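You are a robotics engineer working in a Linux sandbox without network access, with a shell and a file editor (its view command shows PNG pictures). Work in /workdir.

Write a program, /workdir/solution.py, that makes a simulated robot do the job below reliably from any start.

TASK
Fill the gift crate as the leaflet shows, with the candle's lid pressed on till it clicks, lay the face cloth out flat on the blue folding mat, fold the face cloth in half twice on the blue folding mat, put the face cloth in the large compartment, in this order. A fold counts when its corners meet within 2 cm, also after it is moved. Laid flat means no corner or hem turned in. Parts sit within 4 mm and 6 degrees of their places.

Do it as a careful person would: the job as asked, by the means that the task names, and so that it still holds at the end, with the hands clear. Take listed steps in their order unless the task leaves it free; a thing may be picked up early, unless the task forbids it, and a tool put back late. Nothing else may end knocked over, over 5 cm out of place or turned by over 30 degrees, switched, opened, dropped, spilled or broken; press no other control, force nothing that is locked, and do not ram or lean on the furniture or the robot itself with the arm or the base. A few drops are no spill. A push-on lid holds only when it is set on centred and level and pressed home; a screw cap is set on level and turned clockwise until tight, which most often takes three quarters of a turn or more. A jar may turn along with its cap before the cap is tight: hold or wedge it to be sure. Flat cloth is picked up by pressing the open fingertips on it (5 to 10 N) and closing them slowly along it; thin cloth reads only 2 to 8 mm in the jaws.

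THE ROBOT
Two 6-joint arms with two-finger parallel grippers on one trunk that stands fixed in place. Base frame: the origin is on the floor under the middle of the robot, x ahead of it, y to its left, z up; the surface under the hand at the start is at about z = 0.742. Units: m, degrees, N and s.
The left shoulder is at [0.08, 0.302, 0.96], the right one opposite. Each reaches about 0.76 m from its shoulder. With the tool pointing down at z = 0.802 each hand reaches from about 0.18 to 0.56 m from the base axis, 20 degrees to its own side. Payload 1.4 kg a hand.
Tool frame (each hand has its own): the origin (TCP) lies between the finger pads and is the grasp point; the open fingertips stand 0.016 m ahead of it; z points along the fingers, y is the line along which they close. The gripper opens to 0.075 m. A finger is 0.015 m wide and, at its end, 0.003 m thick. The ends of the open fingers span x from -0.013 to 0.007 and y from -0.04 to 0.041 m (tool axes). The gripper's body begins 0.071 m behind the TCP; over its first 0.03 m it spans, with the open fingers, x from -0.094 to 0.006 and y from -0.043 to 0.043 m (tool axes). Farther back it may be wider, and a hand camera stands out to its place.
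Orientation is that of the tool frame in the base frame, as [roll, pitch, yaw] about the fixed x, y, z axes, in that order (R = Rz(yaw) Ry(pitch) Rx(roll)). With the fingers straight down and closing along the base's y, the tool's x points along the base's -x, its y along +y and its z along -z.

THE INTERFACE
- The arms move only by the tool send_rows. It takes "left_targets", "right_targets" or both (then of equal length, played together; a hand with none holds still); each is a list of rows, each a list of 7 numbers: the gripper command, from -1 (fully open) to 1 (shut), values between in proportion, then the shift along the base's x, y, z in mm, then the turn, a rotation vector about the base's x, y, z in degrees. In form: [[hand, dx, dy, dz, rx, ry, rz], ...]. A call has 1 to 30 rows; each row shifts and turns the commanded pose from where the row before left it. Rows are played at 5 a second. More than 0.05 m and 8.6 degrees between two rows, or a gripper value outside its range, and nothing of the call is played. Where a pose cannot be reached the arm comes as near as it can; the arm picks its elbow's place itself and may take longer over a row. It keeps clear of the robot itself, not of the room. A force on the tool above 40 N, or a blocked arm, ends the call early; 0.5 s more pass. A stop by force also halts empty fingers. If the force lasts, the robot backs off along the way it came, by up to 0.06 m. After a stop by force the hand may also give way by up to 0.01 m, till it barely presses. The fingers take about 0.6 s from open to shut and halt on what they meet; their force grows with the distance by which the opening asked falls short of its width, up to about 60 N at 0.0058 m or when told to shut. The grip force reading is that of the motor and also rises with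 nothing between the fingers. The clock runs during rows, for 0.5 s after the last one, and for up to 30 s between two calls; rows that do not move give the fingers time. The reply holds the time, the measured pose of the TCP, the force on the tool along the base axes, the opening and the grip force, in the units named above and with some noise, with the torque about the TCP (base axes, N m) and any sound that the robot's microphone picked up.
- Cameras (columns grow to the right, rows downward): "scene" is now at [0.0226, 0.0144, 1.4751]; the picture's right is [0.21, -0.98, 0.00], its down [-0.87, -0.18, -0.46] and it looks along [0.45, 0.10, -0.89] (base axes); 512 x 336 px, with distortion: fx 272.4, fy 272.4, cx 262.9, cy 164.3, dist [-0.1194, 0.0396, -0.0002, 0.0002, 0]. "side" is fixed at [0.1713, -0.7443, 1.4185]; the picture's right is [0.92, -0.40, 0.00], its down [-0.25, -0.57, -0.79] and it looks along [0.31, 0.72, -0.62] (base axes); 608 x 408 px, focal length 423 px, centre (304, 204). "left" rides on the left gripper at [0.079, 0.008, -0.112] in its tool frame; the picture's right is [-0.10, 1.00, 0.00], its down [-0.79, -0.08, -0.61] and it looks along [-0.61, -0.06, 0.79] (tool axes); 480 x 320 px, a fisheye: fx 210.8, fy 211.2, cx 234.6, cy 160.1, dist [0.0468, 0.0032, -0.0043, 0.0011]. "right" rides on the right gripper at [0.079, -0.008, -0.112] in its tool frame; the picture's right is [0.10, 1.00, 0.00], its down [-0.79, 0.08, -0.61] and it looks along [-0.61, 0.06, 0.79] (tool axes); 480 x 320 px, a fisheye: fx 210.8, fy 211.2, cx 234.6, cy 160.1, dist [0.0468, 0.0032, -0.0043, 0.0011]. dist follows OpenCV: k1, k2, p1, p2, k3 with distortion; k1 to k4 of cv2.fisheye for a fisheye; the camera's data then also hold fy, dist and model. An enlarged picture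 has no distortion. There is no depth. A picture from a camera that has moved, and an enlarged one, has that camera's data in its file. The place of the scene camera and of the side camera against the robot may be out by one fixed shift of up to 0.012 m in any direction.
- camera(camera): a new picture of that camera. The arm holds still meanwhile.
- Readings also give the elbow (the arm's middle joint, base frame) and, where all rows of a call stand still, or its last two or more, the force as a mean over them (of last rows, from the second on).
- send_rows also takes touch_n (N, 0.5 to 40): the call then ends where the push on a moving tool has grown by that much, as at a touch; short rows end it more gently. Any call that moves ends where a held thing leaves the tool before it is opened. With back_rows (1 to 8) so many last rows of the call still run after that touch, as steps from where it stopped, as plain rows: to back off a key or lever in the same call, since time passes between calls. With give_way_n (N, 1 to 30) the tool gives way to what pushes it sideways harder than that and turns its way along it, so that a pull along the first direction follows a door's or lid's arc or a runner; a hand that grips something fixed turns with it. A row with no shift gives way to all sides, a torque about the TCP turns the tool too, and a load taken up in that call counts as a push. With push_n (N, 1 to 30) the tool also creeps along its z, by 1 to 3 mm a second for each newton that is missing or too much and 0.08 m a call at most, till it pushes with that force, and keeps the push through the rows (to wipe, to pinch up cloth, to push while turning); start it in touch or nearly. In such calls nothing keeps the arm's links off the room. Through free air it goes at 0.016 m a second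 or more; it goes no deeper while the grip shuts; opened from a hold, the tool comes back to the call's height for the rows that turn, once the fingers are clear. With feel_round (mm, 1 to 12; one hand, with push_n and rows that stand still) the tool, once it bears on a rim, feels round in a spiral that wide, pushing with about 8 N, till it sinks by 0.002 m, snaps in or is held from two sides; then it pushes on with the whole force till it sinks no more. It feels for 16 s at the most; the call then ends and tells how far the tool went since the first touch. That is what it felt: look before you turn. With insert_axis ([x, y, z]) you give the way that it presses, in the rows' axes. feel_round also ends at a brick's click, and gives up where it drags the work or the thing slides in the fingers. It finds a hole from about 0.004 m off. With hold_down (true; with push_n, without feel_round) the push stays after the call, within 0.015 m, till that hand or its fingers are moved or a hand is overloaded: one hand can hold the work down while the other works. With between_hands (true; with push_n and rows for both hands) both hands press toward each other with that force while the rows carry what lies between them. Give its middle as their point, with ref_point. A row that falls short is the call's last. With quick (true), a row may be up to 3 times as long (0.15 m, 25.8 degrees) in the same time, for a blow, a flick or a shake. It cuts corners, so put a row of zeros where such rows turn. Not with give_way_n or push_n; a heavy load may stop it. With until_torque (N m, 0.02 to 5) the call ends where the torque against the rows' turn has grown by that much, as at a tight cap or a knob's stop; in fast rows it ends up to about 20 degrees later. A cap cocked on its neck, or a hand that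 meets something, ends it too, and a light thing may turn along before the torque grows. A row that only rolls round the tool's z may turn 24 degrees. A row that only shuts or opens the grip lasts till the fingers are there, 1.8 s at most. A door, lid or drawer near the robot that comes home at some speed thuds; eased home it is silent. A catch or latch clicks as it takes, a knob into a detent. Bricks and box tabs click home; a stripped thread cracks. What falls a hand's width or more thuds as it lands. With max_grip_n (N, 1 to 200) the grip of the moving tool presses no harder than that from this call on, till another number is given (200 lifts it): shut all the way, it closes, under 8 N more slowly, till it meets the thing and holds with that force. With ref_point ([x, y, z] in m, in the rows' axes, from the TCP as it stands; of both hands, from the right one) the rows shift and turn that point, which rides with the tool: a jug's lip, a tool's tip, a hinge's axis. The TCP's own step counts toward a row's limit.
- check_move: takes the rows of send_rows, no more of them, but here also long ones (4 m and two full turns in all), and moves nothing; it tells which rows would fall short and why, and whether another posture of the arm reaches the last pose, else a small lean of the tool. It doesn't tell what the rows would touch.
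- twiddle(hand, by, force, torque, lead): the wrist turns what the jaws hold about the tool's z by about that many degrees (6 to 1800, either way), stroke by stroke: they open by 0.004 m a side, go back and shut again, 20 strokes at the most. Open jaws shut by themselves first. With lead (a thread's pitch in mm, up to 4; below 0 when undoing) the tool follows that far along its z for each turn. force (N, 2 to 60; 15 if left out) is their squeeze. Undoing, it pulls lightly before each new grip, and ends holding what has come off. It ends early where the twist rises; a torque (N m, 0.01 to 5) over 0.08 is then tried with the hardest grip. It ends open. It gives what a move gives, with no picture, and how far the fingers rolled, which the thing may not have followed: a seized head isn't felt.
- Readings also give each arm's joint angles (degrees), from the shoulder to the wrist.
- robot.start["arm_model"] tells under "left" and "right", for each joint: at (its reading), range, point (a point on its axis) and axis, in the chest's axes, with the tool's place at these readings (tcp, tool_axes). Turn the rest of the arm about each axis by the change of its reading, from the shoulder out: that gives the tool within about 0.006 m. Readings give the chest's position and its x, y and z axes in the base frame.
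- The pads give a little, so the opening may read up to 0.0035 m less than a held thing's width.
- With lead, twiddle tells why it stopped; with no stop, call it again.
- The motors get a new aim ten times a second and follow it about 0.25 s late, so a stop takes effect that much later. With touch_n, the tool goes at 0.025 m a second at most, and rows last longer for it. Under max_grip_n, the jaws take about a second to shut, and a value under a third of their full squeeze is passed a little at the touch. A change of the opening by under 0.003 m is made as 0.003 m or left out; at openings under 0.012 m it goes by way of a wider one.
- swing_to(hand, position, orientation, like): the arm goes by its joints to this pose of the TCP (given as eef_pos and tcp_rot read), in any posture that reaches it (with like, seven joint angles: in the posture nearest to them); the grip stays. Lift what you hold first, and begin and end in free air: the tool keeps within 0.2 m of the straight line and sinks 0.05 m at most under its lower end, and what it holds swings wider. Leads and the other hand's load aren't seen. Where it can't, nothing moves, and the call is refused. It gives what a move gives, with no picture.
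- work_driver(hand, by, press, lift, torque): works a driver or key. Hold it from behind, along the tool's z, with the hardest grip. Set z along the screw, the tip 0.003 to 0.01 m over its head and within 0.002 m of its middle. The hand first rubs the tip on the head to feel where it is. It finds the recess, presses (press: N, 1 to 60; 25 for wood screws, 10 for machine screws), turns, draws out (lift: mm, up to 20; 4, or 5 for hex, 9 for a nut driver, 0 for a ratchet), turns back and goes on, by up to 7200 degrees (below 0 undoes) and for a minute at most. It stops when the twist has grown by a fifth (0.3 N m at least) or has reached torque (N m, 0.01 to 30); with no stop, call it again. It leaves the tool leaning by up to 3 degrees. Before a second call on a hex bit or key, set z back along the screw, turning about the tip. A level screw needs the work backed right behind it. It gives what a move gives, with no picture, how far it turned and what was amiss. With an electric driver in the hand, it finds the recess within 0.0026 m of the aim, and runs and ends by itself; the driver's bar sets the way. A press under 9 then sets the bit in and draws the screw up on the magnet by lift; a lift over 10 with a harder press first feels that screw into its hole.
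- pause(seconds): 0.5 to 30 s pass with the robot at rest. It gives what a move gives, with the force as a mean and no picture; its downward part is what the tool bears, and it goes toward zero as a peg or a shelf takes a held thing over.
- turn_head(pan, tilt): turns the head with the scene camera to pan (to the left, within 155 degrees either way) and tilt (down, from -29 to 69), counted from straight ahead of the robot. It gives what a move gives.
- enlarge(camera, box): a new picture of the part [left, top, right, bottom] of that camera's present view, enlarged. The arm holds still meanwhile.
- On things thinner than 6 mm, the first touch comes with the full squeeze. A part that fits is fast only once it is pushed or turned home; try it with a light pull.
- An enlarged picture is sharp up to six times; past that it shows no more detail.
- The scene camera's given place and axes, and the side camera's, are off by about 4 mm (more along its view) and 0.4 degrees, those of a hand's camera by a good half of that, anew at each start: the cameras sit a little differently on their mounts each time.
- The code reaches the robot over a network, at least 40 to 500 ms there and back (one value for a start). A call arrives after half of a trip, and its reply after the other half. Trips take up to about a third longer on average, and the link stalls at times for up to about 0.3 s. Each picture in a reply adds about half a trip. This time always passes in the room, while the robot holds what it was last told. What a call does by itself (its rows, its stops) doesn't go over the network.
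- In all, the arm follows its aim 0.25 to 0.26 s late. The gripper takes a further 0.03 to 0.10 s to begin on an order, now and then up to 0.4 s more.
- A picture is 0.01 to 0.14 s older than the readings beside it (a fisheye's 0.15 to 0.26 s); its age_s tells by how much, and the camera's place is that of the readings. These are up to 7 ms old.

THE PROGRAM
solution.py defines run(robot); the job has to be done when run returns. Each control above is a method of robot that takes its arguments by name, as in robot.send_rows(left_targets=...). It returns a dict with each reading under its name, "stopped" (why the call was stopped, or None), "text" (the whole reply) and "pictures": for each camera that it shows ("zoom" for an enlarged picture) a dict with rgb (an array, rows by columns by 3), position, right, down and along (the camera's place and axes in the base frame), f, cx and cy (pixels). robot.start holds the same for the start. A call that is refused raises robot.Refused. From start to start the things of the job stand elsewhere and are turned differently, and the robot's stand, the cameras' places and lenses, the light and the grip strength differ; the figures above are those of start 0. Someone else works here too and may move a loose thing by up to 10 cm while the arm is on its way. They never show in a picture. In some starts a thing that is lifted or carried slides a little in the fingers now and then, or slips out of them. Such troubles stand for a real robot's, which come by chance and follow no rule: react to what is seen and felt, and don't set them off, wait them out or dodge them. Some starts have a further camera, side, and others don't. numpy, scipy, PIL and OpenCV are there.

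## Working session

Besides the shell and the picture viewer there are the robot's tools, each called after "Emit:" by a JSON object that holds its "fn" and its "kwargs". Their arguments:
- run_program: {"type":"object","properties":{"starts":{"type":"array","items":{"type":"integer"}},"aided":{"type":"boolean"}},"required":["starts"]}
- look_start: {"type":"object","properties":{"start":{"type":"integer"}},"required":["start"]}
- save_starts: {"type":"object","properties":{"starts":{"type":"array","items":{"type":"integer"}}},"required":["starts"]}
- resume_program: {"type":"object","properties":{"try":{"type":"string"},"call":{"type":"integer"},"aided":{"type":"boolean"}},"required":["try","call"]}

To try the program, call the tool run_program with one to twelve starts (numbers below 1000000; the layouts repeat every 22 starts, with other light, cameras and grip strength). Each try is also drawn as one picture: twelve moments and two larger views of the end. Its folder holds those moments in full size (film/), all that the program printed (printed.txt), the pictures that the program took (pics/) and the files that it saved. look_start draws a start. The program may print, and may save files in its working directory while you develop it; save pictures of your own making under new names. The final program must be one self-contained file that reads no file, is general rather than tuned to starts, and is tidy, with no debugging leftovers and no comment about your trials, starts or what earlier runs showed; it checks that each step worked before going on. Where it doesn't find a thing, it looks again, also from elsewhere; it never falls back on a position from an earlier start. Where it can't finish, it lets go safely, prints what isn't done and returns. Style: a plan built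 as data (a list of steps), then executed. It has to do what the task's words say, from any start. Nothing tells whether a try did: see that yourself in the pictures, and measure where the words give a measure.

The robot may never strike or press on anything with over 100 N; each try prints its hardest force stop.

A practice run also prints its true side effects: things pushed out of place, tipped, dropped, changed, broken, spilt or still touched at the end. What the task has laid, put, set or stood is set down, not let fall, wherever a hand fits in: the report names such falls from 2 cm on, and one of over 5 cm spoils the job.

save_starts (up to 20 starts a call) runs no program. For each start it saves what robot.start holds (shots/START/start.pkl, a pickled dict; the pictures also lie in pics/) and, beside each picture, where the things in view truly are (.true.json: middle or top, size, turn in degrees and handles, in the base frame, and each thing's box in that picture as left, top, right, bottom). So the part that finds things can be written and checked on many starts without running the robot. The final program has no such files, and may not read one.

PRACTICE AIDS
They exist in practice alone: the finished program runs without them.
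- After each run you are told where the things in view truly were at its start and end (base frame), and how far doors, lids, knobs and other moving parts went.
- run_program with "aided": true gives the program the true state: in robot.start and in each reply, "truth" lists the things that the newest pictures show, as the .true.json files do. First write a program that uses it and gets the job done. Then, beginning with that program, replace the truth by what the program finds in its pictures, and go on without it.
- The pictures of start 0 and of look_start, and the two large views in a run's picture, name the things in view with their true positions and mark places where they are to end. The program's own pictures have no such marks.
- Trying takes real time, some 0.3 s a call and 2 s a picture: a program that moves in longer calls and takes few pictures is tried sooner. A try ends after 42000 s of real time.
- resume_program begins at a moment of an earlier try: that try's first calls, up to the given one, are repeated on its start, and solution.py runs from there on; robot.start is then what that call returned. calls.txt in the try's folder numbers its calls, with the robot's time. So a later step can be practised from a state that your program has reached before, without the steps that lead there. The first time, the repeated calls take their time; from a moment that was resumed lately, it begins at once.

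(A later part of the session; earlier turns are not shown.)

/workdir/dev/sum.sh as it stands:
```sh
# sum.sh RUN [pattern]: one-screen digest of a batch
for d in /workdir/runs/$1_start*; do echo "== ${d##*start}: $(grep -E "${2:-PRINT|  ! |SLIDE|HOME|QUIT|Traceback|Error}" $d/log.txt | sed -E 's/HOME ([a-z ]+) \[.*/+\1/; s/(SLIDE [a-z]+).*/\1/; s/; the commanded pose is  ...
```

Emit:
{"fn": "run_program", "kwargs": {"starts": [441,442,443,444,445,446,449,451,453,454,459,460], "aided": true}}

```text
start 441: the program ran to its end; ended at 889 s after 408 calls; force stops 0; side effects: none; picture: runs/035_start441/film.png
truly, at the start (base frame, m): crate divider middle [0.518, -0.563, 0.771], turned -19.0 degrees; cork insert middle [0.735, -0.475, 0.753], turned -21.0 degrees; shower gel bottle middle [0.674, 0.194, 0.781], turned 164.0 degrees; lotion bottle middle [0.609, 0.199, 0.781], turned 159.0 degrees; lip balm stick middle [0.59, 0.278, 0.774], turned 96.0 degrees; bath salts jar middle [0.764, 0.165, 0.771], turned 20.0 degrees; travel candle middle [0.686, -0.052, 0.762], turned -70.0 degrees; candle lid middle [0.553, 0.367, 0.746], turned -74.0 degrees; face cloth middle [0.386, 0.28, 0.762], its own corners [[0.428, 0.344, 0.748], [0.336, 0.302, 0.743], [0.338, 0.146, 0.743], [0.487, 0.314, 0.745]], 33% lying open; blue folding mat top [0.48, -0.085, 0.742], turned -90.0 degrees; large compartment top [0.445, -0.38, 0.745], turned -90.0 degrees; gift crate middle [0.48, -0.38, 0.763], turned -90.0 degrees
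truly, at the end (base frame, m): crate divider middle [0.546, -0.379, 0.772], turned -90.0 degrees; cork insert middle [0.585, -0.378, 0.759], turned -90.0 degrees; shower gel bottle middle [0.586, -0.303, 0.799], turned 93.0 degrees; lotion bottle middle [0.586, -0.34, 0.799], turned 89.0 degrees; lip balm stick middle [0.586, -0.37, 0.792], turned 7.0 degrees; bath salts jar middle [0.586, -0.403, 0.789], turned -69.0 degrees; travel candle middle [0.587, -0.447, 0.78], turned -98.0 degrees; candle lid middle [0.587, -0.447, 0.801], turned 146.0 degrees; face cloth middle [0.44, -0.378, 0.758], its own corners [[0.377, -0.32, 0.749], [0.379, -0.316, 0.764], [0.385, -0.303, 0.755], [0.381, -0.311, 0.751]], 27% lying open; blue folding mat top [0.48, -0.085, 0.742], turned -90.0 degrees; large compartment top [0.445, -0.38, 0.745], turned -90.0 degrees; gift crate middle [0.48, -0.379, 0.763], turned -90.0 degrees; divider holder middle [0.518, -0.563, 0.748], turned -19.0 degrees; purple ribbon spool middle [0.438, 0.845, 0.77], turned -90.0 degrees

start 442: the program ran to its end; ended at 765 s after 375 calls; force stops 0; side effects: none; picture: runs/035_start442/film.png
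truly, at the start (base frame, m): crate divider middle [0.449, -0.425, 0.771], turned 16.0 degrees; cork insert middle [0.763, -0.239, 0.753], turned -32.0 degrees; shower gel bottle middle [0.683, 0.18, 0.781], turned -94.0 degrees; lotion bottle middle [0.539, 0.352, 0.781], turned -173.0 degrees; lip balm stick middle [0.556, 0.415, 0.774], turned 67.0 degrees; bath salts jar middle [0.701, 0.359, 0.771], turned -90.0 degrees; travel candle middle [0.635, 0.474, 0.762], turned -21.0 degrees; candle lid middle [0.501, 0.478, 0.746], turned -23.0 degrees; face cloth middle [0.382, 0.375, 0.761], its own corners [[0.411, 0.445, 0.748], [0.327, 0.389, 0.743], [0.354, 0.234, 0.745], [0.475, 0.428, 0.744]], 33% lying open; blue folding mat top [0.48, 0.065, 0.742], turned -90.0 degrees; large compartment top [0.445, -0.23, 0.745], turned -90.0 degrees; gift crate middle [0.48, -0.23, 0.763], turned -90.0 degrees
truly, at the end (base frame, m): crate divider middle [0.546, -0.23, 0.772], turned 90.0 degrees; cork insert middle [0.585, -0.23, 0.759], turned -90.0 degrees; shower gel bottle middle [0.586, -0.156, 0.799], turned -153.0 degrees; lotion bottle middle [0.586, -0.191, 0.799], turned 96.0 degrees; lip balm stick middle [0.586, -0.222, 0.792], turned 6.0 degrees; bath salts jar middle [0.586, -0.255, 0.789], turned -169.0 degrees; travel candle middle [0.586, -0.297, 0.78], turned -121.0 degrees; candle lid middle [0.586, -0.297, 0.801], turned -72.0 degrees; face cloth middle [0.445, -0.236, 0.76], its own corners [[0.414, -0.162, 0.749], [0.406, -0.156, 0.766], [0.403, -0.149, 0.76], [0.414, -0.152, 0.754]], 26% lying open; blue folding mat top [0.48, 0.065, 0.742], turned -90.0 degrees; large compartment top [0.445, -0.23, 0.745], turned -90.0 degrees; divider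 holder middle [0.449, -0.426, 0.748], turned 16.0 degrees; gift crate middle [0.48, -0.23, 0.763], turned -90.0 degrees

start 443: the program ran to its end; ended at 516 s after 327 calls; force stops 0; side effects: none; picture: runs/035_start443/film.png
truly, at the start (base frame, m): crate divider middle [0.36, -0.335, 0.771], turned 7.0 degrees; cork insert middle [0.632, -0.236, 0.753], turned -86.0 degrees; shower gel bottle middle [0.53, 0.546, 0.781], turned -115.0 degrees; lotion bottle middle [0.652, 0.186, 0.781], turned -167.0 degrees; lip balm stick middle [0.662, 0.047, 0.774], turned 157.0 degrees; bath salts jar middle [0.465, 0.551, 0.771], turned 179.0 degrees; travel candle middle [0.49, 0.371, 0.762], turned -37.0 degrees; candle lid middle [0.644, 0.48, 0.746], turned -135.0 degrees; face cloth middle [0.331, 0.354, 0.763], its own corners [[0.355, 0.427, 0.743], [0.283, 0.362, 0.743], [0.308, 0.214, 0.745], [0.428, 0.409, 0.745]], 33% lying open; blue folding mat top [0.43, 0.115, 0.742], turned -90.0 degrees; large compartment top [0.395, -0.18, 0.745], turned -90.0 degrees; divider holder middle [0.36, -0.335, 0.748], turned 7.0 degrees; gift crate middle [0.43, -0.18, 0.763], turned -90.0 degrees
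truly, at the end (base frame, m): crate divider middle [0.496, -0.183, 0.772], turned 90.0 degrees; cork insert middle [0.535, -0.182, 0.759], turned -90.0 degrees; shower gel bottle middle [0.535, -0.107, 0.799], turned 156.0 degrees; lotion bottle middle [0.535, -0.142, 0.799], turned 133.0 degrees; lip balm stick middle [0.535, -0.174, 0.792], turned 96.0 degrees; bath salts jar middle [0.535, -0.206, 0.789], turned 110.0 degrees; travel candle middle [0.536, -0.25, 0.78], turned -135.0 degrees; candle lid middle [0.536, -0.25, 0.801], turned 174.0 degrees; face cloth middle [0.386, -0.187, 0.758], its own corners [[0.347, -0.104, 0.749], [0.346, -0.11, 0.769], [0.358, -0.101, 0.759], [0.355, -0.101, 0.752]], 27% lying open; blue folding mat top [0.43, 0.115, 0.742], turned -90.0 degrees; large compartment top [0.395, -0.182, 0.745], turned -90.0 degrees; divider holder middle [0.36, -0.336, 0.748], turned 8.0 degrees; gift crate middle [0.43, -0.182, 0.763], turned -90.0 degrees

start 444: the program ran to its end; ended at 1101 s after 591 calls; force stops 0; side effects: face cloth is still touched; picture: runs/035_start444/film.png
truly, at the start (base frame, m): crate divider middle [0.415, -0.34, 0.771], turned 13.0 degrees; cork insert middle [0.642, -0.291, 0.753], turned 92.0 degrees; shower gel bottle middle [0.642, 0.187, 0.781], turned -109.0 degrees; lotion bottle middle [0.687, 0.447, 0.781], turned 56.0 degrees; lip balm stick middle [0.506, 0.582, 0.774], turned 130.0 degrees; bath salts jar middle [0.635, 0.273, 0.771], turned 27.0 degrees; travel candle middle [0.491, 0.372, 0.762], turned 54.0 degrees; candle lid middle [0.652, 0.387, 0.746], turned 9.0 degrees; face cloth middle [0.321, 0.353, 0.763], its own corners [[0.355, 0.423, 0.743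], [0.277, 0.366, 0.743], [0.286, 0.217, 0.745], [0.427, 0.383, 0.745]], 32% lying open; blue folding mat top [0.43, 0.115, 0.742], turned -90.0 degrees; large compartment top [0.395, -0.18, 0.745], turned -90.0 degrees; gift crate middle [0.43, -0.18, 0.763], turned -90.0 degrees; divider holder middle [0.415, -0.34, 0.748], turned 13.0 degrees
truly, at the end (base frame, m): crate divider middle [0.497, -0.184, 0.772], turned 90.0 degrees; cork insert middle [0.537, -0.184, 0.759], turned -90.0 degrees; shower gel bottle middle [0.537, -0.109, 0.799], turned -179.0 degrees; lotion bottle middle [0.537, -0.144, 0.799], turned -26.0 degrees; lip balm stick middle [0.537, -0.175, 0.792], turned 19.0 degrees; bath salts jar middle [0.537, -0.208, 0.789], turned -14.0 degrees; travel candle middle [0.538, -0.252, 0.78], turned -15.0 degrees; candle lid middle [0.538, -0.252, 0.801], turned -22.0 degrees; face cloth middle [0.36, 0.173, 0.754], its own corners [[0.296, 0.238, 0.745], [0.303, 0.229, 0.771], [0.294, 0.241, 0.761], [0.292, 0.239, 0.75]], 26% lying open; blue folding mat top [0.43, 0.115, 0.742], turned -90.0 degrees; large compartment top [0.397, -0.184, 0.745], turned -90.0 degrees; divider holder middle [0.415, -0.341, 0.748], turned 13.0 degrees; gift crate middle [0.432, -0.184, 0.763], turned -90.0 degrees

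start 445: the program ran to its end; ended at 1013 s after 517 calls; force stops 0; side effects: none; picture: runs/035_start445/film.png
truly, at the start (base frame, m): crate divider middle [0.431, -0.557, 0.771], turned 18.0 degrees; cork insert middle [0.651, -0.485, 0.753], turned 31.0 degrees; shower gel bottle middle [0.52, 0.181, 0.781], turned -59.0 degrees; lotion bottle middle [0.526, 0.246, 0.781], turned 22.0 degrees; lip balm stick middle [0.532, 0.124, 0.774], turned 76.0 degrees; bath salts jar middle [0.586, 0.14, 0.771], turned -144.0 degrees; travel candle middle [0.46, 0.131, 0.762], turned -120.0 degrees; candle lid middle [0.451, 0.233, 0.746], turned -2.0 degrees; face cloth middle [0.263, 0.195, 0.761], its own corners [[0.291, 0.268, 0.747], [0.21, 0.211, 0.743], [0.222, 0.062, 0.745], [0.36, 0.241, 0.745]], 33% lying open; blue folding mat top [0.38, -0.085, 0.742], turned -90.0 degrees; large compartment top [0.345, -0.38, 0.745], turned -90.0 degrees; gift crate middle [0.38, -0.38, 0.763], turned -90.0 degrees; leaflet middle [0.732, -0.106, 0.873], turned -89.0 degrees; divider holder middle [0.431, -0.557, 0.748], turned 18.0 degrees
truly, at the end (base frame, m): crate divider middle [0.444, -0.379, 0.772], turned -90.0 degrees; cork insert middle [0.481, -0.379, 0.759], turned -89.0 degrees; shower gel bottle middle [0.48, -0.305, 0.799], turned -137.0 degrees; lotion bottle middle [0.481, -0.34, 0.799], turned -44.0 degrees; lip balm stick middle [0.481, -0.371, 0.792], turned 28.0 degrees; bath salts jar middle [0.482, -0.404, 0.789], turned -162.0 degrees; travel candle middle [0.484, -0.448, 0.78], turned 170.0 degrees; candle lid middle [0.484, -0.448, 0.801], turned -140.0 degrees; face cloth middle [0.341, -0.38, 0.759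], its own corners [[0.284, -0.304, 0.76], [0.278, -0.321, 0.767], [0.274, -0.322, 0.749], [0.273, -0.318, 0.754]], 27% lying open; blue folding mat top [0.38, -0.085, 0.742], turned -90.0 degrees; large compartment top [0.344, -0.379, 0.745], turned -90.0 degrees; gift crate middle [0.379, -0.379, 0.763], turned -90.0 degrees; divider holder middle [0.432, -0.558, 0.748], turned 18.0 degrees

start 446: the program ran to its end; ended at 699 s after 443 calls; force stops 0; side effects: none; picture: runs/035_start446/film.png
truly, at the start (base frame, m): crate divider middle [0.491, -0.414, 0.771], turned -17.0 degrees; cork insert middle [0.766, -0.209, 0.753], turned -171.0 degrees; shower gel bottle middle [0.643, 0.303, 0.781], turned -177.0 degrees; lotion bottle middle [0.716, 0.438, 0.781], turned -16.0 degrees; lip balm stick middle [0.533, 0.373, 0.774], turned -174.0 degrees; bath salts jar middle [0.697, 0.184, 0.771], turned -45.0 degrees; travel candle middle [0.556, 0.29, 0.762], turned -104.0 degrees; candle lid middle [0.702, 0.284, 0.746], turned -54.0 degrees; face cloth middle [0.365, 0.35, 0.763], its own corners [[0.411, 0.401, 0.743], [0.32, 0.369, 0.743], [0.309, 0.222, 0.743], [0.469, 0.378, 0.744]], 31% lying open; blue folding mat top [0.48, 0.065, 0.742], turned -90.0 degrees; large compartment top [0.445, -0.23, 0.745], turned -90.0 degrees; gift crate middle [0.48, -0.23, 0.763], turned -90.0 degrees
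truly, at the end (base frame, m): crate divider middle [0.545, -0.231, 0.772], turned 90.0 degrees; cork insert middle [0.585, -0.229, 0.759], turned -90.0 degrees; shower gel bottle middle [0.586, -0.154, 0.799], turned 103.0 degrees; lotion bottle middle [0.586, -0.189, 0.799], turned -96.0 degrees; lip balm stick middle [0.586, -0.221, 0.792], turned 106.0 degrees; bath salts jar middle [0.586, -0.253, 0.789], turned -115.0 degrees; travel candle middle [0.586, -0.297, 0.78], turned -90.0 degrees; candle lid middle [0.586, -0.297, 0.801], turned -83.0 degrees; face cloth middle [0.433, -0.237, 0.758], its own corners [[0.383, -0.162, 0.749], [0.391, -0.162, 0.768], [0.396, -0.153, 0.757], [0.395, -0.155, 0.751]], 27% lying open; blue folding mat top [0.48, 0.065, 0.742], turned -90.0 degrees; large compartment top [0.445, -0.23, 0.745], turned -90.0 degrees; divider holder middle [0.491, -0.414, 0.748], turned -17.0 degrees; gift crate middle [0.48, -0.23, 0.763], turned -90.0 degrees

start 449: the program ran to its end; ended at 526 s after 333 calls; force stops 0; side effects: none; picture: runs/035_start449/film.png
truly, at the start (base frame, m): crate divider middle [0.441, -0.428, 0.771], turned 5.0 degrees; cork insert middle [0.747, -0.381, 0.753], turned -156.0 degrees; shower gel bottle middle [0.566, 0.204, 0.781], turned -168.0 degrees; lotion bottle middle [0.656, 0.24, 0.781], turned 2.0 degrees; lip balm stick middle [0.513, 0.265, 0.774], turned 69.0 degrees; bath salts jar middle [0.589, 0.319, 0.771], turned -40.0 degrees; travel candle middle [0.424, 0.47, 0.762], turned 136.0 degrees; candle lid middle [0.688, 0.123, 0.746], turned -75.0 degrees; face cloth middle [0.386, 0.272, 0.761], its own corners [[0.414, 0.344, 0.748], [0.332, 0.286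, 0.743], [0.359, 0.132, 0.745], [0.481, 0.324, 0.745]], 34% lying open; blue folding mat top [0.48, 0.015, 0.742], turned -90.0 degrees; large compartment top [0.445, -0.28, 0.745], turned -90.0 degrees; gift crate middle [0.48, -0.28, 0.763], turned -90.0 degrees
truly, at the end (base frame, m): crate divider middle [0.545, -0.281, 0.772], turned 90.0 degrees; cork insert middle [0.585, -0.28, 0.759], turned -90.0 degrees; shower gel bottle middle [0.586, -0.205, 0.799], turned 123.0 degrees; lotion bottle middle [0.586, -0.24, 0.799], turned -78.0 degrees; lip balm stick middle [0.586, -0.271, 0.792], turned -18.0 degrees; bath salts jar middle [0.586, -0.304, 0.789], turned -129.0 degrees; travel candle middle [0.586, -0.348, 0.78], turned 17.0 degrees; candle lid middle [0.586, -0.348, 0.801], turned -94.0 degrees; face cloth middle [0.446, -0.276, 0.758], its own corners [[0.375, -0.223, 0.749], [0.378, -0.218, 0.766], [0.378, -0.214, 0.757], [0.379, -0.214, 0.751]], 26% lying open; blue folding mat top [0.48, 0.015, 0.742], turned -90.0 degrees; large compartment top [0.445, -0.281, 0.745], turned -90.0 degrees; divider holder middle [0.441, -0.426, 0.748], turned 5.0 degrees; gift crate middle [0.48, -0.281, 0.763], turned -90.0 degrees

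start 451: the program ran to its end; ended at 1102 s after 531 calls; force stops 0; side effects: face cloth is still touched; picture: runs/035_start451/film.png
truly, at the start (base frame, m): crate divider middle [0.389, -0.351, 0.771], turned -16.0 degrees; cork insert middle [0.607, -0.3, 0.753], turned -108.0 degrees; shower gel bottle middle [0.416, 0.379, 0.781], turned -177.0 degrees; lotion bottle middle [0.516, 0.439, 0.781], turned -166.0 degrees; lip balm stick middle [0.634, 0.148, 0.774], turned 74.0 degrees; bath salts jar middle [0.549, 0.366, 0.771], turned 94.0 degrees; travel candle middle [0.607, 0.088, 0.762], turned -170.0 degrees; candle lid middle [0.392, 0.579, 0.746], turned -100.0 degrees; face cloth middle [0.287, 0.366, 0.76], its own corners [[0.31, 0.438, 0.744], [0.231, 0.379, 0.743], [0.264, 0.222, 0.745], [0.383, 0.428, 0.744]], 35% lying open; blue folding mat top [0.38, 0.115, 0.742], turned -90.0 degrees; large compartment top [0.345, -0.18, 0.745], turned -90.0 degrees; gift crate middle [0.38, -0.18, 0.763], turned -90.0 degrees; divider holder middle [0.389, -0.351, 0.748], turned -16.0 degrees
truly, at the end (base frame, m): crate divider middle [0.446, -0.181, 0.772], turned 90.0 degrees; cork insert middle [0.486, -0.181, 0.759], turned -90.0 degrees; shower gel bottle middle [0.487, -0.107, 0.799], turned 93.0 degrees; lotion bottle middle [0.486, -0.142, 0.799], turned 59.0 degrees; lip balm stick middle [0.487, -0.173, 0.792], turned 3.0 degrees; bath salts jar middle [0.487, -0.205, 0.789], turned 44.0 degrees; travel candle middle [0.486, -0.249, 0.78], turned 160.0 degrees; candle lid middle [0.486, -0.249, 0.801], turned -166.0 degrees; face cloth middle [0.337, -0.198, 0.766], its own corners [[0.321, -0.113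, 0.784], [0.316, -0.104, 0.769], [0.309, -0.124, 0.777], [0.282, -0.163, 0.753]], 23% lying open; blue folding mat top [0.38, 0.115, 0.742], turned -90.0 degrees; large compartment top [0.346, -0.18, 0.745], turned -90.0 degrees; gift crate middle [0.381, -0.18, 0.763], turned -90.0 degrees; divider holder middle [0.39, -0.349, 0.748], turned -16.0 degrees

start 453: the program ran to its end; ended at 568 s after 453 calls; force stops 0; side effects: none; picture: runs/035_start453/film.png
truly, at the start (base frame, m): crate divider middle [0.524, -0.565, 0.771], turned -5.0 degrees; cork insert middle [0.786, -0.465, 0.753], turned -167.0 degrees; shower gel bottle middle [0.522, 0.387, 0.781], turned -131.0 degrees; lotion bottle middle [0.713, 0.278, 0.781], turned 52.0 degrees; lip balm stick middle [0.703, 0.21, 0.774], turned 68.0 degrees; bath salts jar middle [0.656, 0.131, 0.771], turned -142.0 degrees; travel candle middle [0.592, 0.277, 0.762], turned -68.0 degrees; candle lid middle [0.719, -0.077, 0.746], turned -7.0 degrees; face cloth middle [0.48, 0.156, 0.761], its own corners [[0.507, 0.229, 0.747], [0.427, 0.169, 0.743], [0.452, 0.016, 0.745], [0.577, 0.206, 0.747]], 34% lying open; blue folding mat top [0.53, -0.085, 0.742], turned -90.0 degrees; large compartment top [0.495, -0.38, 0.745], turned -90.0 degrees; gift crate middle [0.53, -0.38, 0.763], turned -90.0 degrees
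truly, at the end (base frame, m): crate divider middle [0.488, -0.181, 0.745], turned 115.0 degrees; cork insert middle [0.786, -0.465, 0.753], turned -167.0 degrees; shower gel bottle middle [0.522, 0.387, 0.781], turned -131.0 degrees; lotion bottle middle [0.713, 0.278, 0.781], turned 52.0 degrees; lip balm stick middle [0.703, 0.21, 0.774], turned 68.0 degrees; bath salts jar middle [0.701, 0.165, 0.771], turned -142.0 degrees; travel candle middle [0.592, 0.277, 0.762], turned -68.0 degrees; candle lid middle [0.719, -0.077, 0.746], turned -7.0 degrees; face cloth middle [0.48, 0.156, 0.761], its own corners [[0.507, 0.229, 0.747], [0.427, 0.169, 0.743], [0.452, 0.016, 0.745], [0.577, 0.206, 0.747]], 34% lying open; blue folding mat top [0.53, -0.085, 0.742], turned -90.0 degrees; large compartment top [0.459, -0.382, 0.745], turned -90.0 degrees; gift crate middle [0.494, -0.381, 0.763], turned -90.0 degrees; divider holder middle [0.524, -0.567, 0.748], turned -4.0 degrees; yellow ribbon spool middle [0.436, 0.845, 0.77], turned -90.0 degrees

start 454: the program ran to its end; ended at 556 s after 325 calls; force stops 0; side effects: none; picture: runs/035_start454/film.png
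truly, at the start (base frame, m): crate divider middle [0.392, -0.524, 0.771], turned 2.0 degrees; cork insert middle [0.672, -0.359, 0.753], turned -127.0 degrees; shower gel bottle middle [0.507, 0.294, 0.781], turned 132.0 degrees; lotion bottle middle [0.398, 0.392, 0.781], turned 53.0 degrees; lip balm stick middle [0.633, 0.007, 0.774], turned 132.0 degrees; bath salts jar middle [0.485, 0.393, 0.771], turned 82.0 degrees; travel candle middle [0.631, 0.369, 0.762], turned -114.0 degrees; candle lid middle [0.639, 0.213, 0.746], turned 31.0 degrees; face cloth middle [0.338, 0.249, 0.76], its own corners [[0.361, 0.32, 0.743], [0.282, 0.263, 0.743], [0.314, 0.106, 0.745], [0.436, 0.311, 0.744]], 36% lying open; blue folding mat top [0.43, -0.035, 0.742], turned -90.0 degrees; large compartment top [0.395, -0.33, 0.745], turned -90.0 degrees; gift crate middle [0.43, -0.33, 0.763], turned -90.0 degrees
truly, at the end (base frame, m): crate divider middle [0.495, -0.33, 0.772], turned -90.0 degrees; cork insert middle [0.535, -0.329, 0.759], turned -90.0 degrees; shower gel bottle middle [0.535, -0.255, 0.799], turned 54.0 degrees; lotion bottle middle [0.536, -0.289, 0.799], turned -37.0 degrees; lip balm stick middle [0.536, -0.32, 0.792], turned 82.0 degrees; bath salts jar middle [0.536, -0.353, 0.789], turned 32.0 degrees; travel candle middle [0.536, -0.396, 0.78], turned 145.0 degrees; candle lid middle [0.536, -0.396, 0.801], turned -89.0 degrees; face cloth middle [0.395, -0.325, 0.758], its own corners [[0.33, -0.265, 0.749], [0.327, -0.265, 0.765], [0.328, -0.262, 0.758], [0.337, -0.256, 0.752]], 26% lying open; blue folding mat top [0.43, -0.035, 0.742], turned -90.0 degrees; large compartment top [0.395, -0.33, 0.745], turned -90.0 degrees; divider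 holder middle [0.392, -0.525, 0.748], turned 3.0 degrees; gift crate middle [0.43, -0.33, 0.763], turned -90.0 degrees

start 459: the program ran to its end; ended at 833 s after 455 calls; force stops 1, the hardest at 40 N; side effects: none; picture: runs/035_start459/film.png
truly, at the start (base frame, m): crate divider middle [0.456, -0.486, 0.771], turned -16.0 degrees; cork insert middle [0.679, -0.195, 0.753], turned 92.0 degrees; shower gel bottle middle [0.435, 0.373, 0.781], turned 166.0 degrees; lotion bottle middle [0.525, 0.217, 0.781], turned -53.0 degrees; lip balm stick middle [0.693, 0.071, 0.774], turned 62.0 degrees; bath salts jar middle [0.588, 0.201, 0.771], turned 71.0 degrees; travel candle middle [0.684, 0.227, 0.762], turned 90.0 degrees; candle lid middle [0.783, 0.232, 0.746], turned 122.0 degrees; face cloth middle [0.372, 0.24, 0.761], its own corners [[0.408, 0.311, 0.743], [0.322, 0.257, 0.743], [0.328, 0.104, 0.745], [0.475, 0.279, 0.745]], 34% lying open; blue folding mat top [0.48, -0.035, 0.742], turned -90.0 degrees; large compartment top [0.445, -0.33, 0.745], turned -90.0 degrees; gift crate middle [0.48, -0.33, 0.763], turned -90.0 degrees
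truly, at the end (base frame, m): crate divider middle [0.545, -0.33, 0.772], turned -90.0 degrees; cork insert middle [0.585, -0.328, 0.759], turned -90.0 degrees; shower gel bottle middle [0.586, -0.252, 0.799], turned 66.0 degrees; lotion bottle middle [0.586, -0.288, 0.799], turned -133.0 degrees; lip balm stick middle [0.586, -0.32, 0.792], turned -7.0 degrees; bath salts jar middle [0.586, -0.352, 0.789], turned 1.0 degrees; travel candle middle [0.586, -0.396, 0.78], turned -11.0 degrees; candle lid middle [0.586, -0.396, 0.801], turned 100.0 degrees; face cloth middle [0.445, -0.329, 0.758], its own corners [[0.383, -0.269, 0.749], [0.377, -0.269, 0.765], [0.377, -0.268, 0.755], [0.389, -0.258, 0.752]], 26% lying open; blue folding mat top [0.48, -0.035, 0.742], turned -90.0 degrees; large compartment top [0.445, -0.329, 0.745], turned -90.0 degrees; divider holder middle [0.456, -0.486, 0.748], turned -15.0 degrees; gift crate middle [0.48, -0.329, 0.763], turned -90.0 degrees

start 460: the program ran to its end; ended at 555 s after 344 calls; force stops 0; side effects: none; picture: runs/035_start460/film.png
truly, at the start (base frame, m): crate divider middle [0.392, -0.374, 0.771], turned -21.0 degrees; cork insert middle [0.617, -0.142, 0.753], turned -93.0 degrees; shower gel bottle middle [0.521, 0.357, 0.781], turned -173.0 degrees; lotion bottle middle [0.573, 0.482, 0.781], turned 116.0 degrees; lip balm stick middle [0.754, 0.431, 0.774], turned 150.0 degrees; bath salts jar middle [0.48, 0.448, 0.771], turned 104.0 degrees; travel candle middle [0.619, 0.313, 0.762], turned 176.0 degrees; candle lid middle [0.606, 0.416, 0.746], turned -136.0 degrees; face cloth middle [0.343, 0.455, 0.762], its own corners [[0.386, 0.506, 0.743], [0.294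, 0.478, 0.743], [0.286, 0.324, 0.743], [0.449, 0.489, 0.744]], 33% lying open; blue folding mat top [0.43, 0.115, 0.742], turned -90.0 degrees; large compartment top [0.395, -0.18, 0.745], turned -90.0 degrees; gift crate middle [0.43, -0.18, 0.763], turned -90.0 degrees; divider holder middle [0.392, -0.374, 0.748], turned -21.0 degrees
truly, at the end (base frame, m): crate divider middle [0.495, -0.182, 0.772], turned 90.0 degrees; cork insert middle [0.535, -0.182, 0.759], turned -90.0 degrees; shower gel bottle middle [0.536, -0.106, 0.799], turned 98.0 degrees; lotion bottle middle [0.536, -0.142, 0.799], turned 27.0 degrees; lip balm stick middle [0.536, -0.174, 0.792], turned 57.0 degrees; bath salts jar middle [0.536, -0.206, 0.789], turned 45.0 degrees; travel candle middle [0.536, -0.25, 0.78], turned 84.0 degrees; candle lid middle [0.536, -0.25, 0.801], turned 173.0 degrees; face cloth middle [0.39, -0.182, 0.76], its own corners [[0.349, -0.116, 0.749], [0.343, -0.103, 0.763], [0.348, -0.101, 0.756], [0.341, -0.105, 0.749]], 26% lying open; blue folding mat top [0.43, 0.115, 0.742], turned -90.0 degrees; large compartment top [0.395, -0.181, 0.745], turned -90.0 degrees; divider holder middle [0.391, -0.375, 0.748], turned -21.0 degrees; gift crate middle [0.43, -0.181, 0.763], turned -90.0 degrees
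```

```bash
cd /workdir && bash dev/sum.sh 035 | cut -c1-1500; python3 dev/story.py 035
```

```text
== 441: [44 73s] +divider [70 134s] +insert [100 195s] +lip balm [127 254s] +lotion [156 317s] +shower gel [195 396s] +candle [222 457s] +bath salts [249 519s] ! None ['heard: snap'] [255 526s] +lid [292 611s] PRINT Could not fold the face cloth in half: the corners of the face cloth do not meet [304 644s] PRINT face cloth: the jaws did not get the layers that they should [315 672s] ! stopped in row 3 (right hand): the held thing left the tool [] [408 885s] PRINT All steps are done. 
== 442: [77 117s] +divider [77 117s] SLIDE insert [112 197s] +insert [142 258s] +lip balm [173 321s] +lotion [200 380s] +shower gel [229 442s] +candle [260 507s] +bath salts [287 570s] ! None ['heard: snap'] [293 576s] +lid [375 761s] PRINT All steps are done. 
== 443: [44 54s] +divider [65 81s] +insert [95 127s] +lip balm [126 175s] +lotion [155 222s] +shower gel [182 267s] +candle [211 314s] +bath salts [238 363s] ! None ['heard: snap'] [244 368s] +lid [327 515s] PRINT All steps are done. 
== 444: [44 60s] +divider [59 93s] ! stopped in row 5 (right hand): the held thing left the tool [] [59 93s] PRINT insert: a hand was stopped on its way: stopped in row 5 (right hand): the held thing left the tool [65 102s] HOOKERR TypeError("instrument.<locals>.<lambda>() got an unexpected keyword argument 'mistrust'") [81 128s] ! stopped in row 6 (right hand): the held thing left the tool [] [81 128s] PRINT insert: a hand was stopped on its way: stopped in row 6 (right hand): the held thing left the tool [87 137s] HOOKERR TypeError("instrument.<locals>.<lambda>() got an unexpected keyword argument 'mistrust'") [119 186s] +insert [149 234s] +lip balm [176 282s] +lotion [203 331s] +shower gel [244 395s]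 +candle [271 443s] +bath salts [298 495s] ! None ['heard: snap'] [304 500s] +lid [359 608s] PRINT Could not fold the face cloth in half again: the corners of the face cloth do not meet [371 634s] PRINT face cloth: the jaws did not get the layers that they should [472 847s] PRINT face cloth: the jaws did not get the layers that they should [497 900s] PRINT face cloth: the jaws did not get the layers that they should [591 1101s] QUIT 
== 445: [55 77s] +divider [57 82s] PRINT insert: the insert is no longer where it was [61 88s] HOOKERR TypeError("instrument.<locals>.<lambda>() got an unexpected keyword argument 'mistrust'") [99 157s] +insert [120 194s] +lip balm [153 257s] +lotion [180 308s] +shower gel [224 381s] +candle [255 438s] +bath salts [286 496s] ! None ['heard: snap'] [292 501s] +lid [345 619s] PRINT Could not fold the face cloth in half again: the corners of the face cloth do not meet [369 680s] ! stopped in row 3 (left hand): the held thing left the tool [] [371 687s] PRINT face cloth: the jaws did not get the layers that they should [517 1011s] PRINT All steps are done. 
== 446: [56 65s] +divider [56 65s] SLIDE insert [87 124s] PRINT insert: the insert has shifted too far in the jaws [96 137s] HOOKERR TypeError("instrument.<locals>.<lambda>() got an unexpected keyword argument 'mistrust'") [116 164s] +insert [152 221s] +lip balm [179 268s] +lotion [210 317s] +shower gel [215 328s] ! stopped in row 6 (left hand): the held thing left the tool [] [215 328s] PRINT candle: a hand was stopped on its way: stopped in row 6 (left hand): the held thing left the tool [221 335s] HOOKERR TypeError("instrument.<locals>.<lambda>() got an unexpected keyword argument 'mistrust'") [261 408s] ! stopped in row 4 (right hand): the held thing left the tool [] [261 408s] PRINT candle: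 a hand was stopped on its way: stopped in row 4 (right hand): the held thing left the tool [266 415s] HOOKERR TypeError("instrument.<locals>.<lambda>() got an unexpected keyword argument 'mistrust'") [312 466s] +candle [339 514s] +bath salts [370 567s] ! None ['heard: snap'] [376 572s] +lid [443 698s] PRINT All steps are done. 
== 449: [44 53s] +divider [82 109s] +insert [112 154s] +lip balm [143 202s] +lotion [174 250s] +shower gel [203 298s] +candle [232 344s] +bath salts [261 395s] ! None ['heard: snap'] [267 401s] +lid [333 525s] PRINT All steps are done. 
== 451: [44 68s] +divider [71 110s] +insert [101 164s] +lip balm [115 198s] ! stopped in row 5 (right hand): the held thing left the tool [] [115 198s] PRINT lotion: a hand was stopped on its way: stopped in row 5 (right hand): the held thing left the tool [120 206s] HOOKERR TypeError("instrument.<locals>.<lambda>() got an unexpected keyword argument 'mistrust'") [167 285s] +lotion [194 336s] +shower gel [221 389s] +candle [248 441s] +bath salts [275 497s] ! None ['heard: snap'] [281 503s] +lid [325 613s] PRINT face cloth: the jaws did not get the layers that they should [345 650s] PRINT Could not fold the face cloth in half again: the corners of the face cloth do not meet [358 681s] PRINT face cloth: the jaws did not get the layers that they should [531 1102s] QUIT 
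== 453: [23 28s] SLIDE crate [45 77s] ! stopped in row 9 (right hand): the held thing left the tool [] [45 77s] PRINT divider: a hand was stopped on its way: stopped in row 9 (right hand): the held thing left the tool [51 85s] HOOKERR TypeError("instrument.<locals>.<lambda>() got an unexpected keyword argument 'mistrust'") [63 85s] PRINT divider: there is no way to take the divider as it lies [65 98s] HOOKERR TypeError("instrument.<locals>.<lambda>() got an unexpected keyword argument 'mistrust'") [106 145s] PRINT divider: there is no way to take the divider as it lies [108 149s] HOOKERR TypeError("instrument.<locals>.<lambda>() got an unexpected keyword argument 'mistrust'") [149 195s] PRINT divider: there is no way to take the divider as it lies [151 200s] HOOKERR TypeError("instrument.<locals>.<lambda>() got an unexpected keyword argument 'mistrust'") [193 248s] PRINT divider: there is no way to take the divider as it lies [195 253s] HOOKERR TypeError("instrument.<locals>.<lambda>() got an unexpected keyword argument 'mistrust'") [236 302s] PRINT divider: there is no way to take the divider as it lies [238 306s] HOOKERR TypeError("instrument.<locals>.<lambda>() got an unexpected keyword argument 'mistrust'") [280 353s] PRINT divider: there is no way to take the divider as it lies [282 358s] HOOKERR TypeError("instrument.<locals>.<lambda>() got an unexpected keyword argument 'mistrust'") [323 407s] PRINT divider: there is no way to take the divider as it lies [325 412s] HOO
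== 454: [47 61s] +divider [75 107s] +insert [105 155s] +lip balm [132 203s] +lotion [159 250s] +shower gel [194 313s] +candle [223 363s] +bath salts [252 417s] ! None ['heard: snap'] [258 422s] +lid [325 554s] PRINT All steps are done. 
== 459: [44 65s] +divider [65 112s] ! stopped in row 5 (right hand): the force on the tool passed its limit at 40 N (the readings are from after the stop) [ [65 112s] PRINT insert: the right hand was stopped: stopped in row 5 (right hand): the force on the tool passed its limit at 40 N  [75 130s] HOOKERR TypeError("instrument.<locals>.<lambda>() got an unexpected keyword argument 'mistrust'") [97 164s] +insert [129 221s] +lip balm [158 275s] +lotion [185 327s] +shower gel [212 381s] +candle [239 433s] +bath salts [239 433s] SLIDE lid [255 456s] SLIDE lid [271 482s] SLIDE lid [287 509s] SLIDE lid [303 534s] SLIDE lid [319 560s] SLIDE lid [335 586s] SLIDE lid [380 676s] ! None ['heard: snap'] [386 683s] +lid [455 830s] PRINT All steps are done. 
== 460: [44 56s] +divider [73 92s] +insert [105 143s] +lip balm [132 189s] +lotion [159 234s] +shower gel [198 299s] +candle [225 345s] +bath salts [252 394s] ! None ['heard: snap'] [258 399s] +lid [344 554s] PRINT All steps are done. 
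441 1two:98 2F1(-13,-1)(-19,7) e20 !jaws 4top:51 5top:42 6two:74 7two:100 8F1(-3,6)(-6,11) e10 9F2(-3,6)(1,13)(3,5) e9 10ST(4,9)(8,17)(2,4) e16 !DONE

442 1two1:54 2two:99 3F1(6,0)(-10,12) e16 4F2(5,0)(3,3)(9,-3) e11 5ST(0,10)(-11,13)(-8,6) e6 !DONE

443 1two1:51 2two:100 3F1(1,-3)(-1,5) e4 4F2(1,-3)(6,1)(5,-10) e12 5ST(8,3)(11,3)(-1,-6) e14 !DONE

444 !slip !slip 1two:99 2F1(4,4)(-9,9) e12 3F2(2,6)(3,15)(5,12) e19 !jaws 5oneR:26 6one:39 7one:43 8diagonal:46 9oneR:49 10one:47 11diagonal:48 !jaws 12tip:50 13two:50 !jaws 14oneR:51 15one:50 16diagonal:45 17two:76 18two:100 19F1(-5,1)(-12,8) e12

445 !moved 1two:99 2F1(0,-5)(-6,5) e5 3F2(0,-4)(-1,-1)(-39,-162) 5two:41 !jaws 6oneR:41 7one:44 8one:42 9two:67 10two:68 11two:72 12two:99 13F1(-8,0)(-1,7) e7 14F2(-8,1)(1,14)(0,1) e16 15ST(-1,4)(10,18)(4,1) e16 !DONE

446 !as shifted too far in the jaws !slip !slip 1two:100 2F1(4,0)(-5,11) e12 3F2(4,1)(1,6)(5,-4) e11 4ST(12,7)(13,9)(8,0) e13 !DONE

449 1two:100 2F1(0,0)(-7,8) e7 3F2(0,2)(1,8)(0,3) e11 4ST(4,9)(3,9)(3,5) e7 !DONE

451 !slip 1two:99 2F1(4,-6)(4,7) e13 !jaws 3F2(5,-6)(6,5) e13 4F2(5,-6)(11,3)(0,-11) e20 !jaws 6oneR:27 7one:30 8one:53 9diagonal:32 10oneR:37 11one:31 12one:53 13tip:90 14two:100 15F1(-15,3)(-4,10) e7 16F2(-17,4)(-8,12)(-3,0) e15

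453 !slip !noway !noway !noway !noway !noway !noway !noway !noway !noway !noway

454 1two:99 2F1(5,6)(-6,13) e11 3F2(5,6)(-6,6)(-6,4) e6 4ST(7,9)(-2,3)(-3,0) e13 !DONE

459 !d pose is now the measured one 1two:98 2F1(1,5)(-13,9) e13 3F2(1,6)(-8,-1)(-1,-3) e7 4ST(6,11)(-6,1)(-6,0) e14 !DONE

460 1two1:57 2two:100 3F1(-2,2)(-5,8) e8 4F2(-3,2)(0,11)(-2,6) e12 5ST(-8,11)(-1,15)(-6,13) e16 !DONE
```

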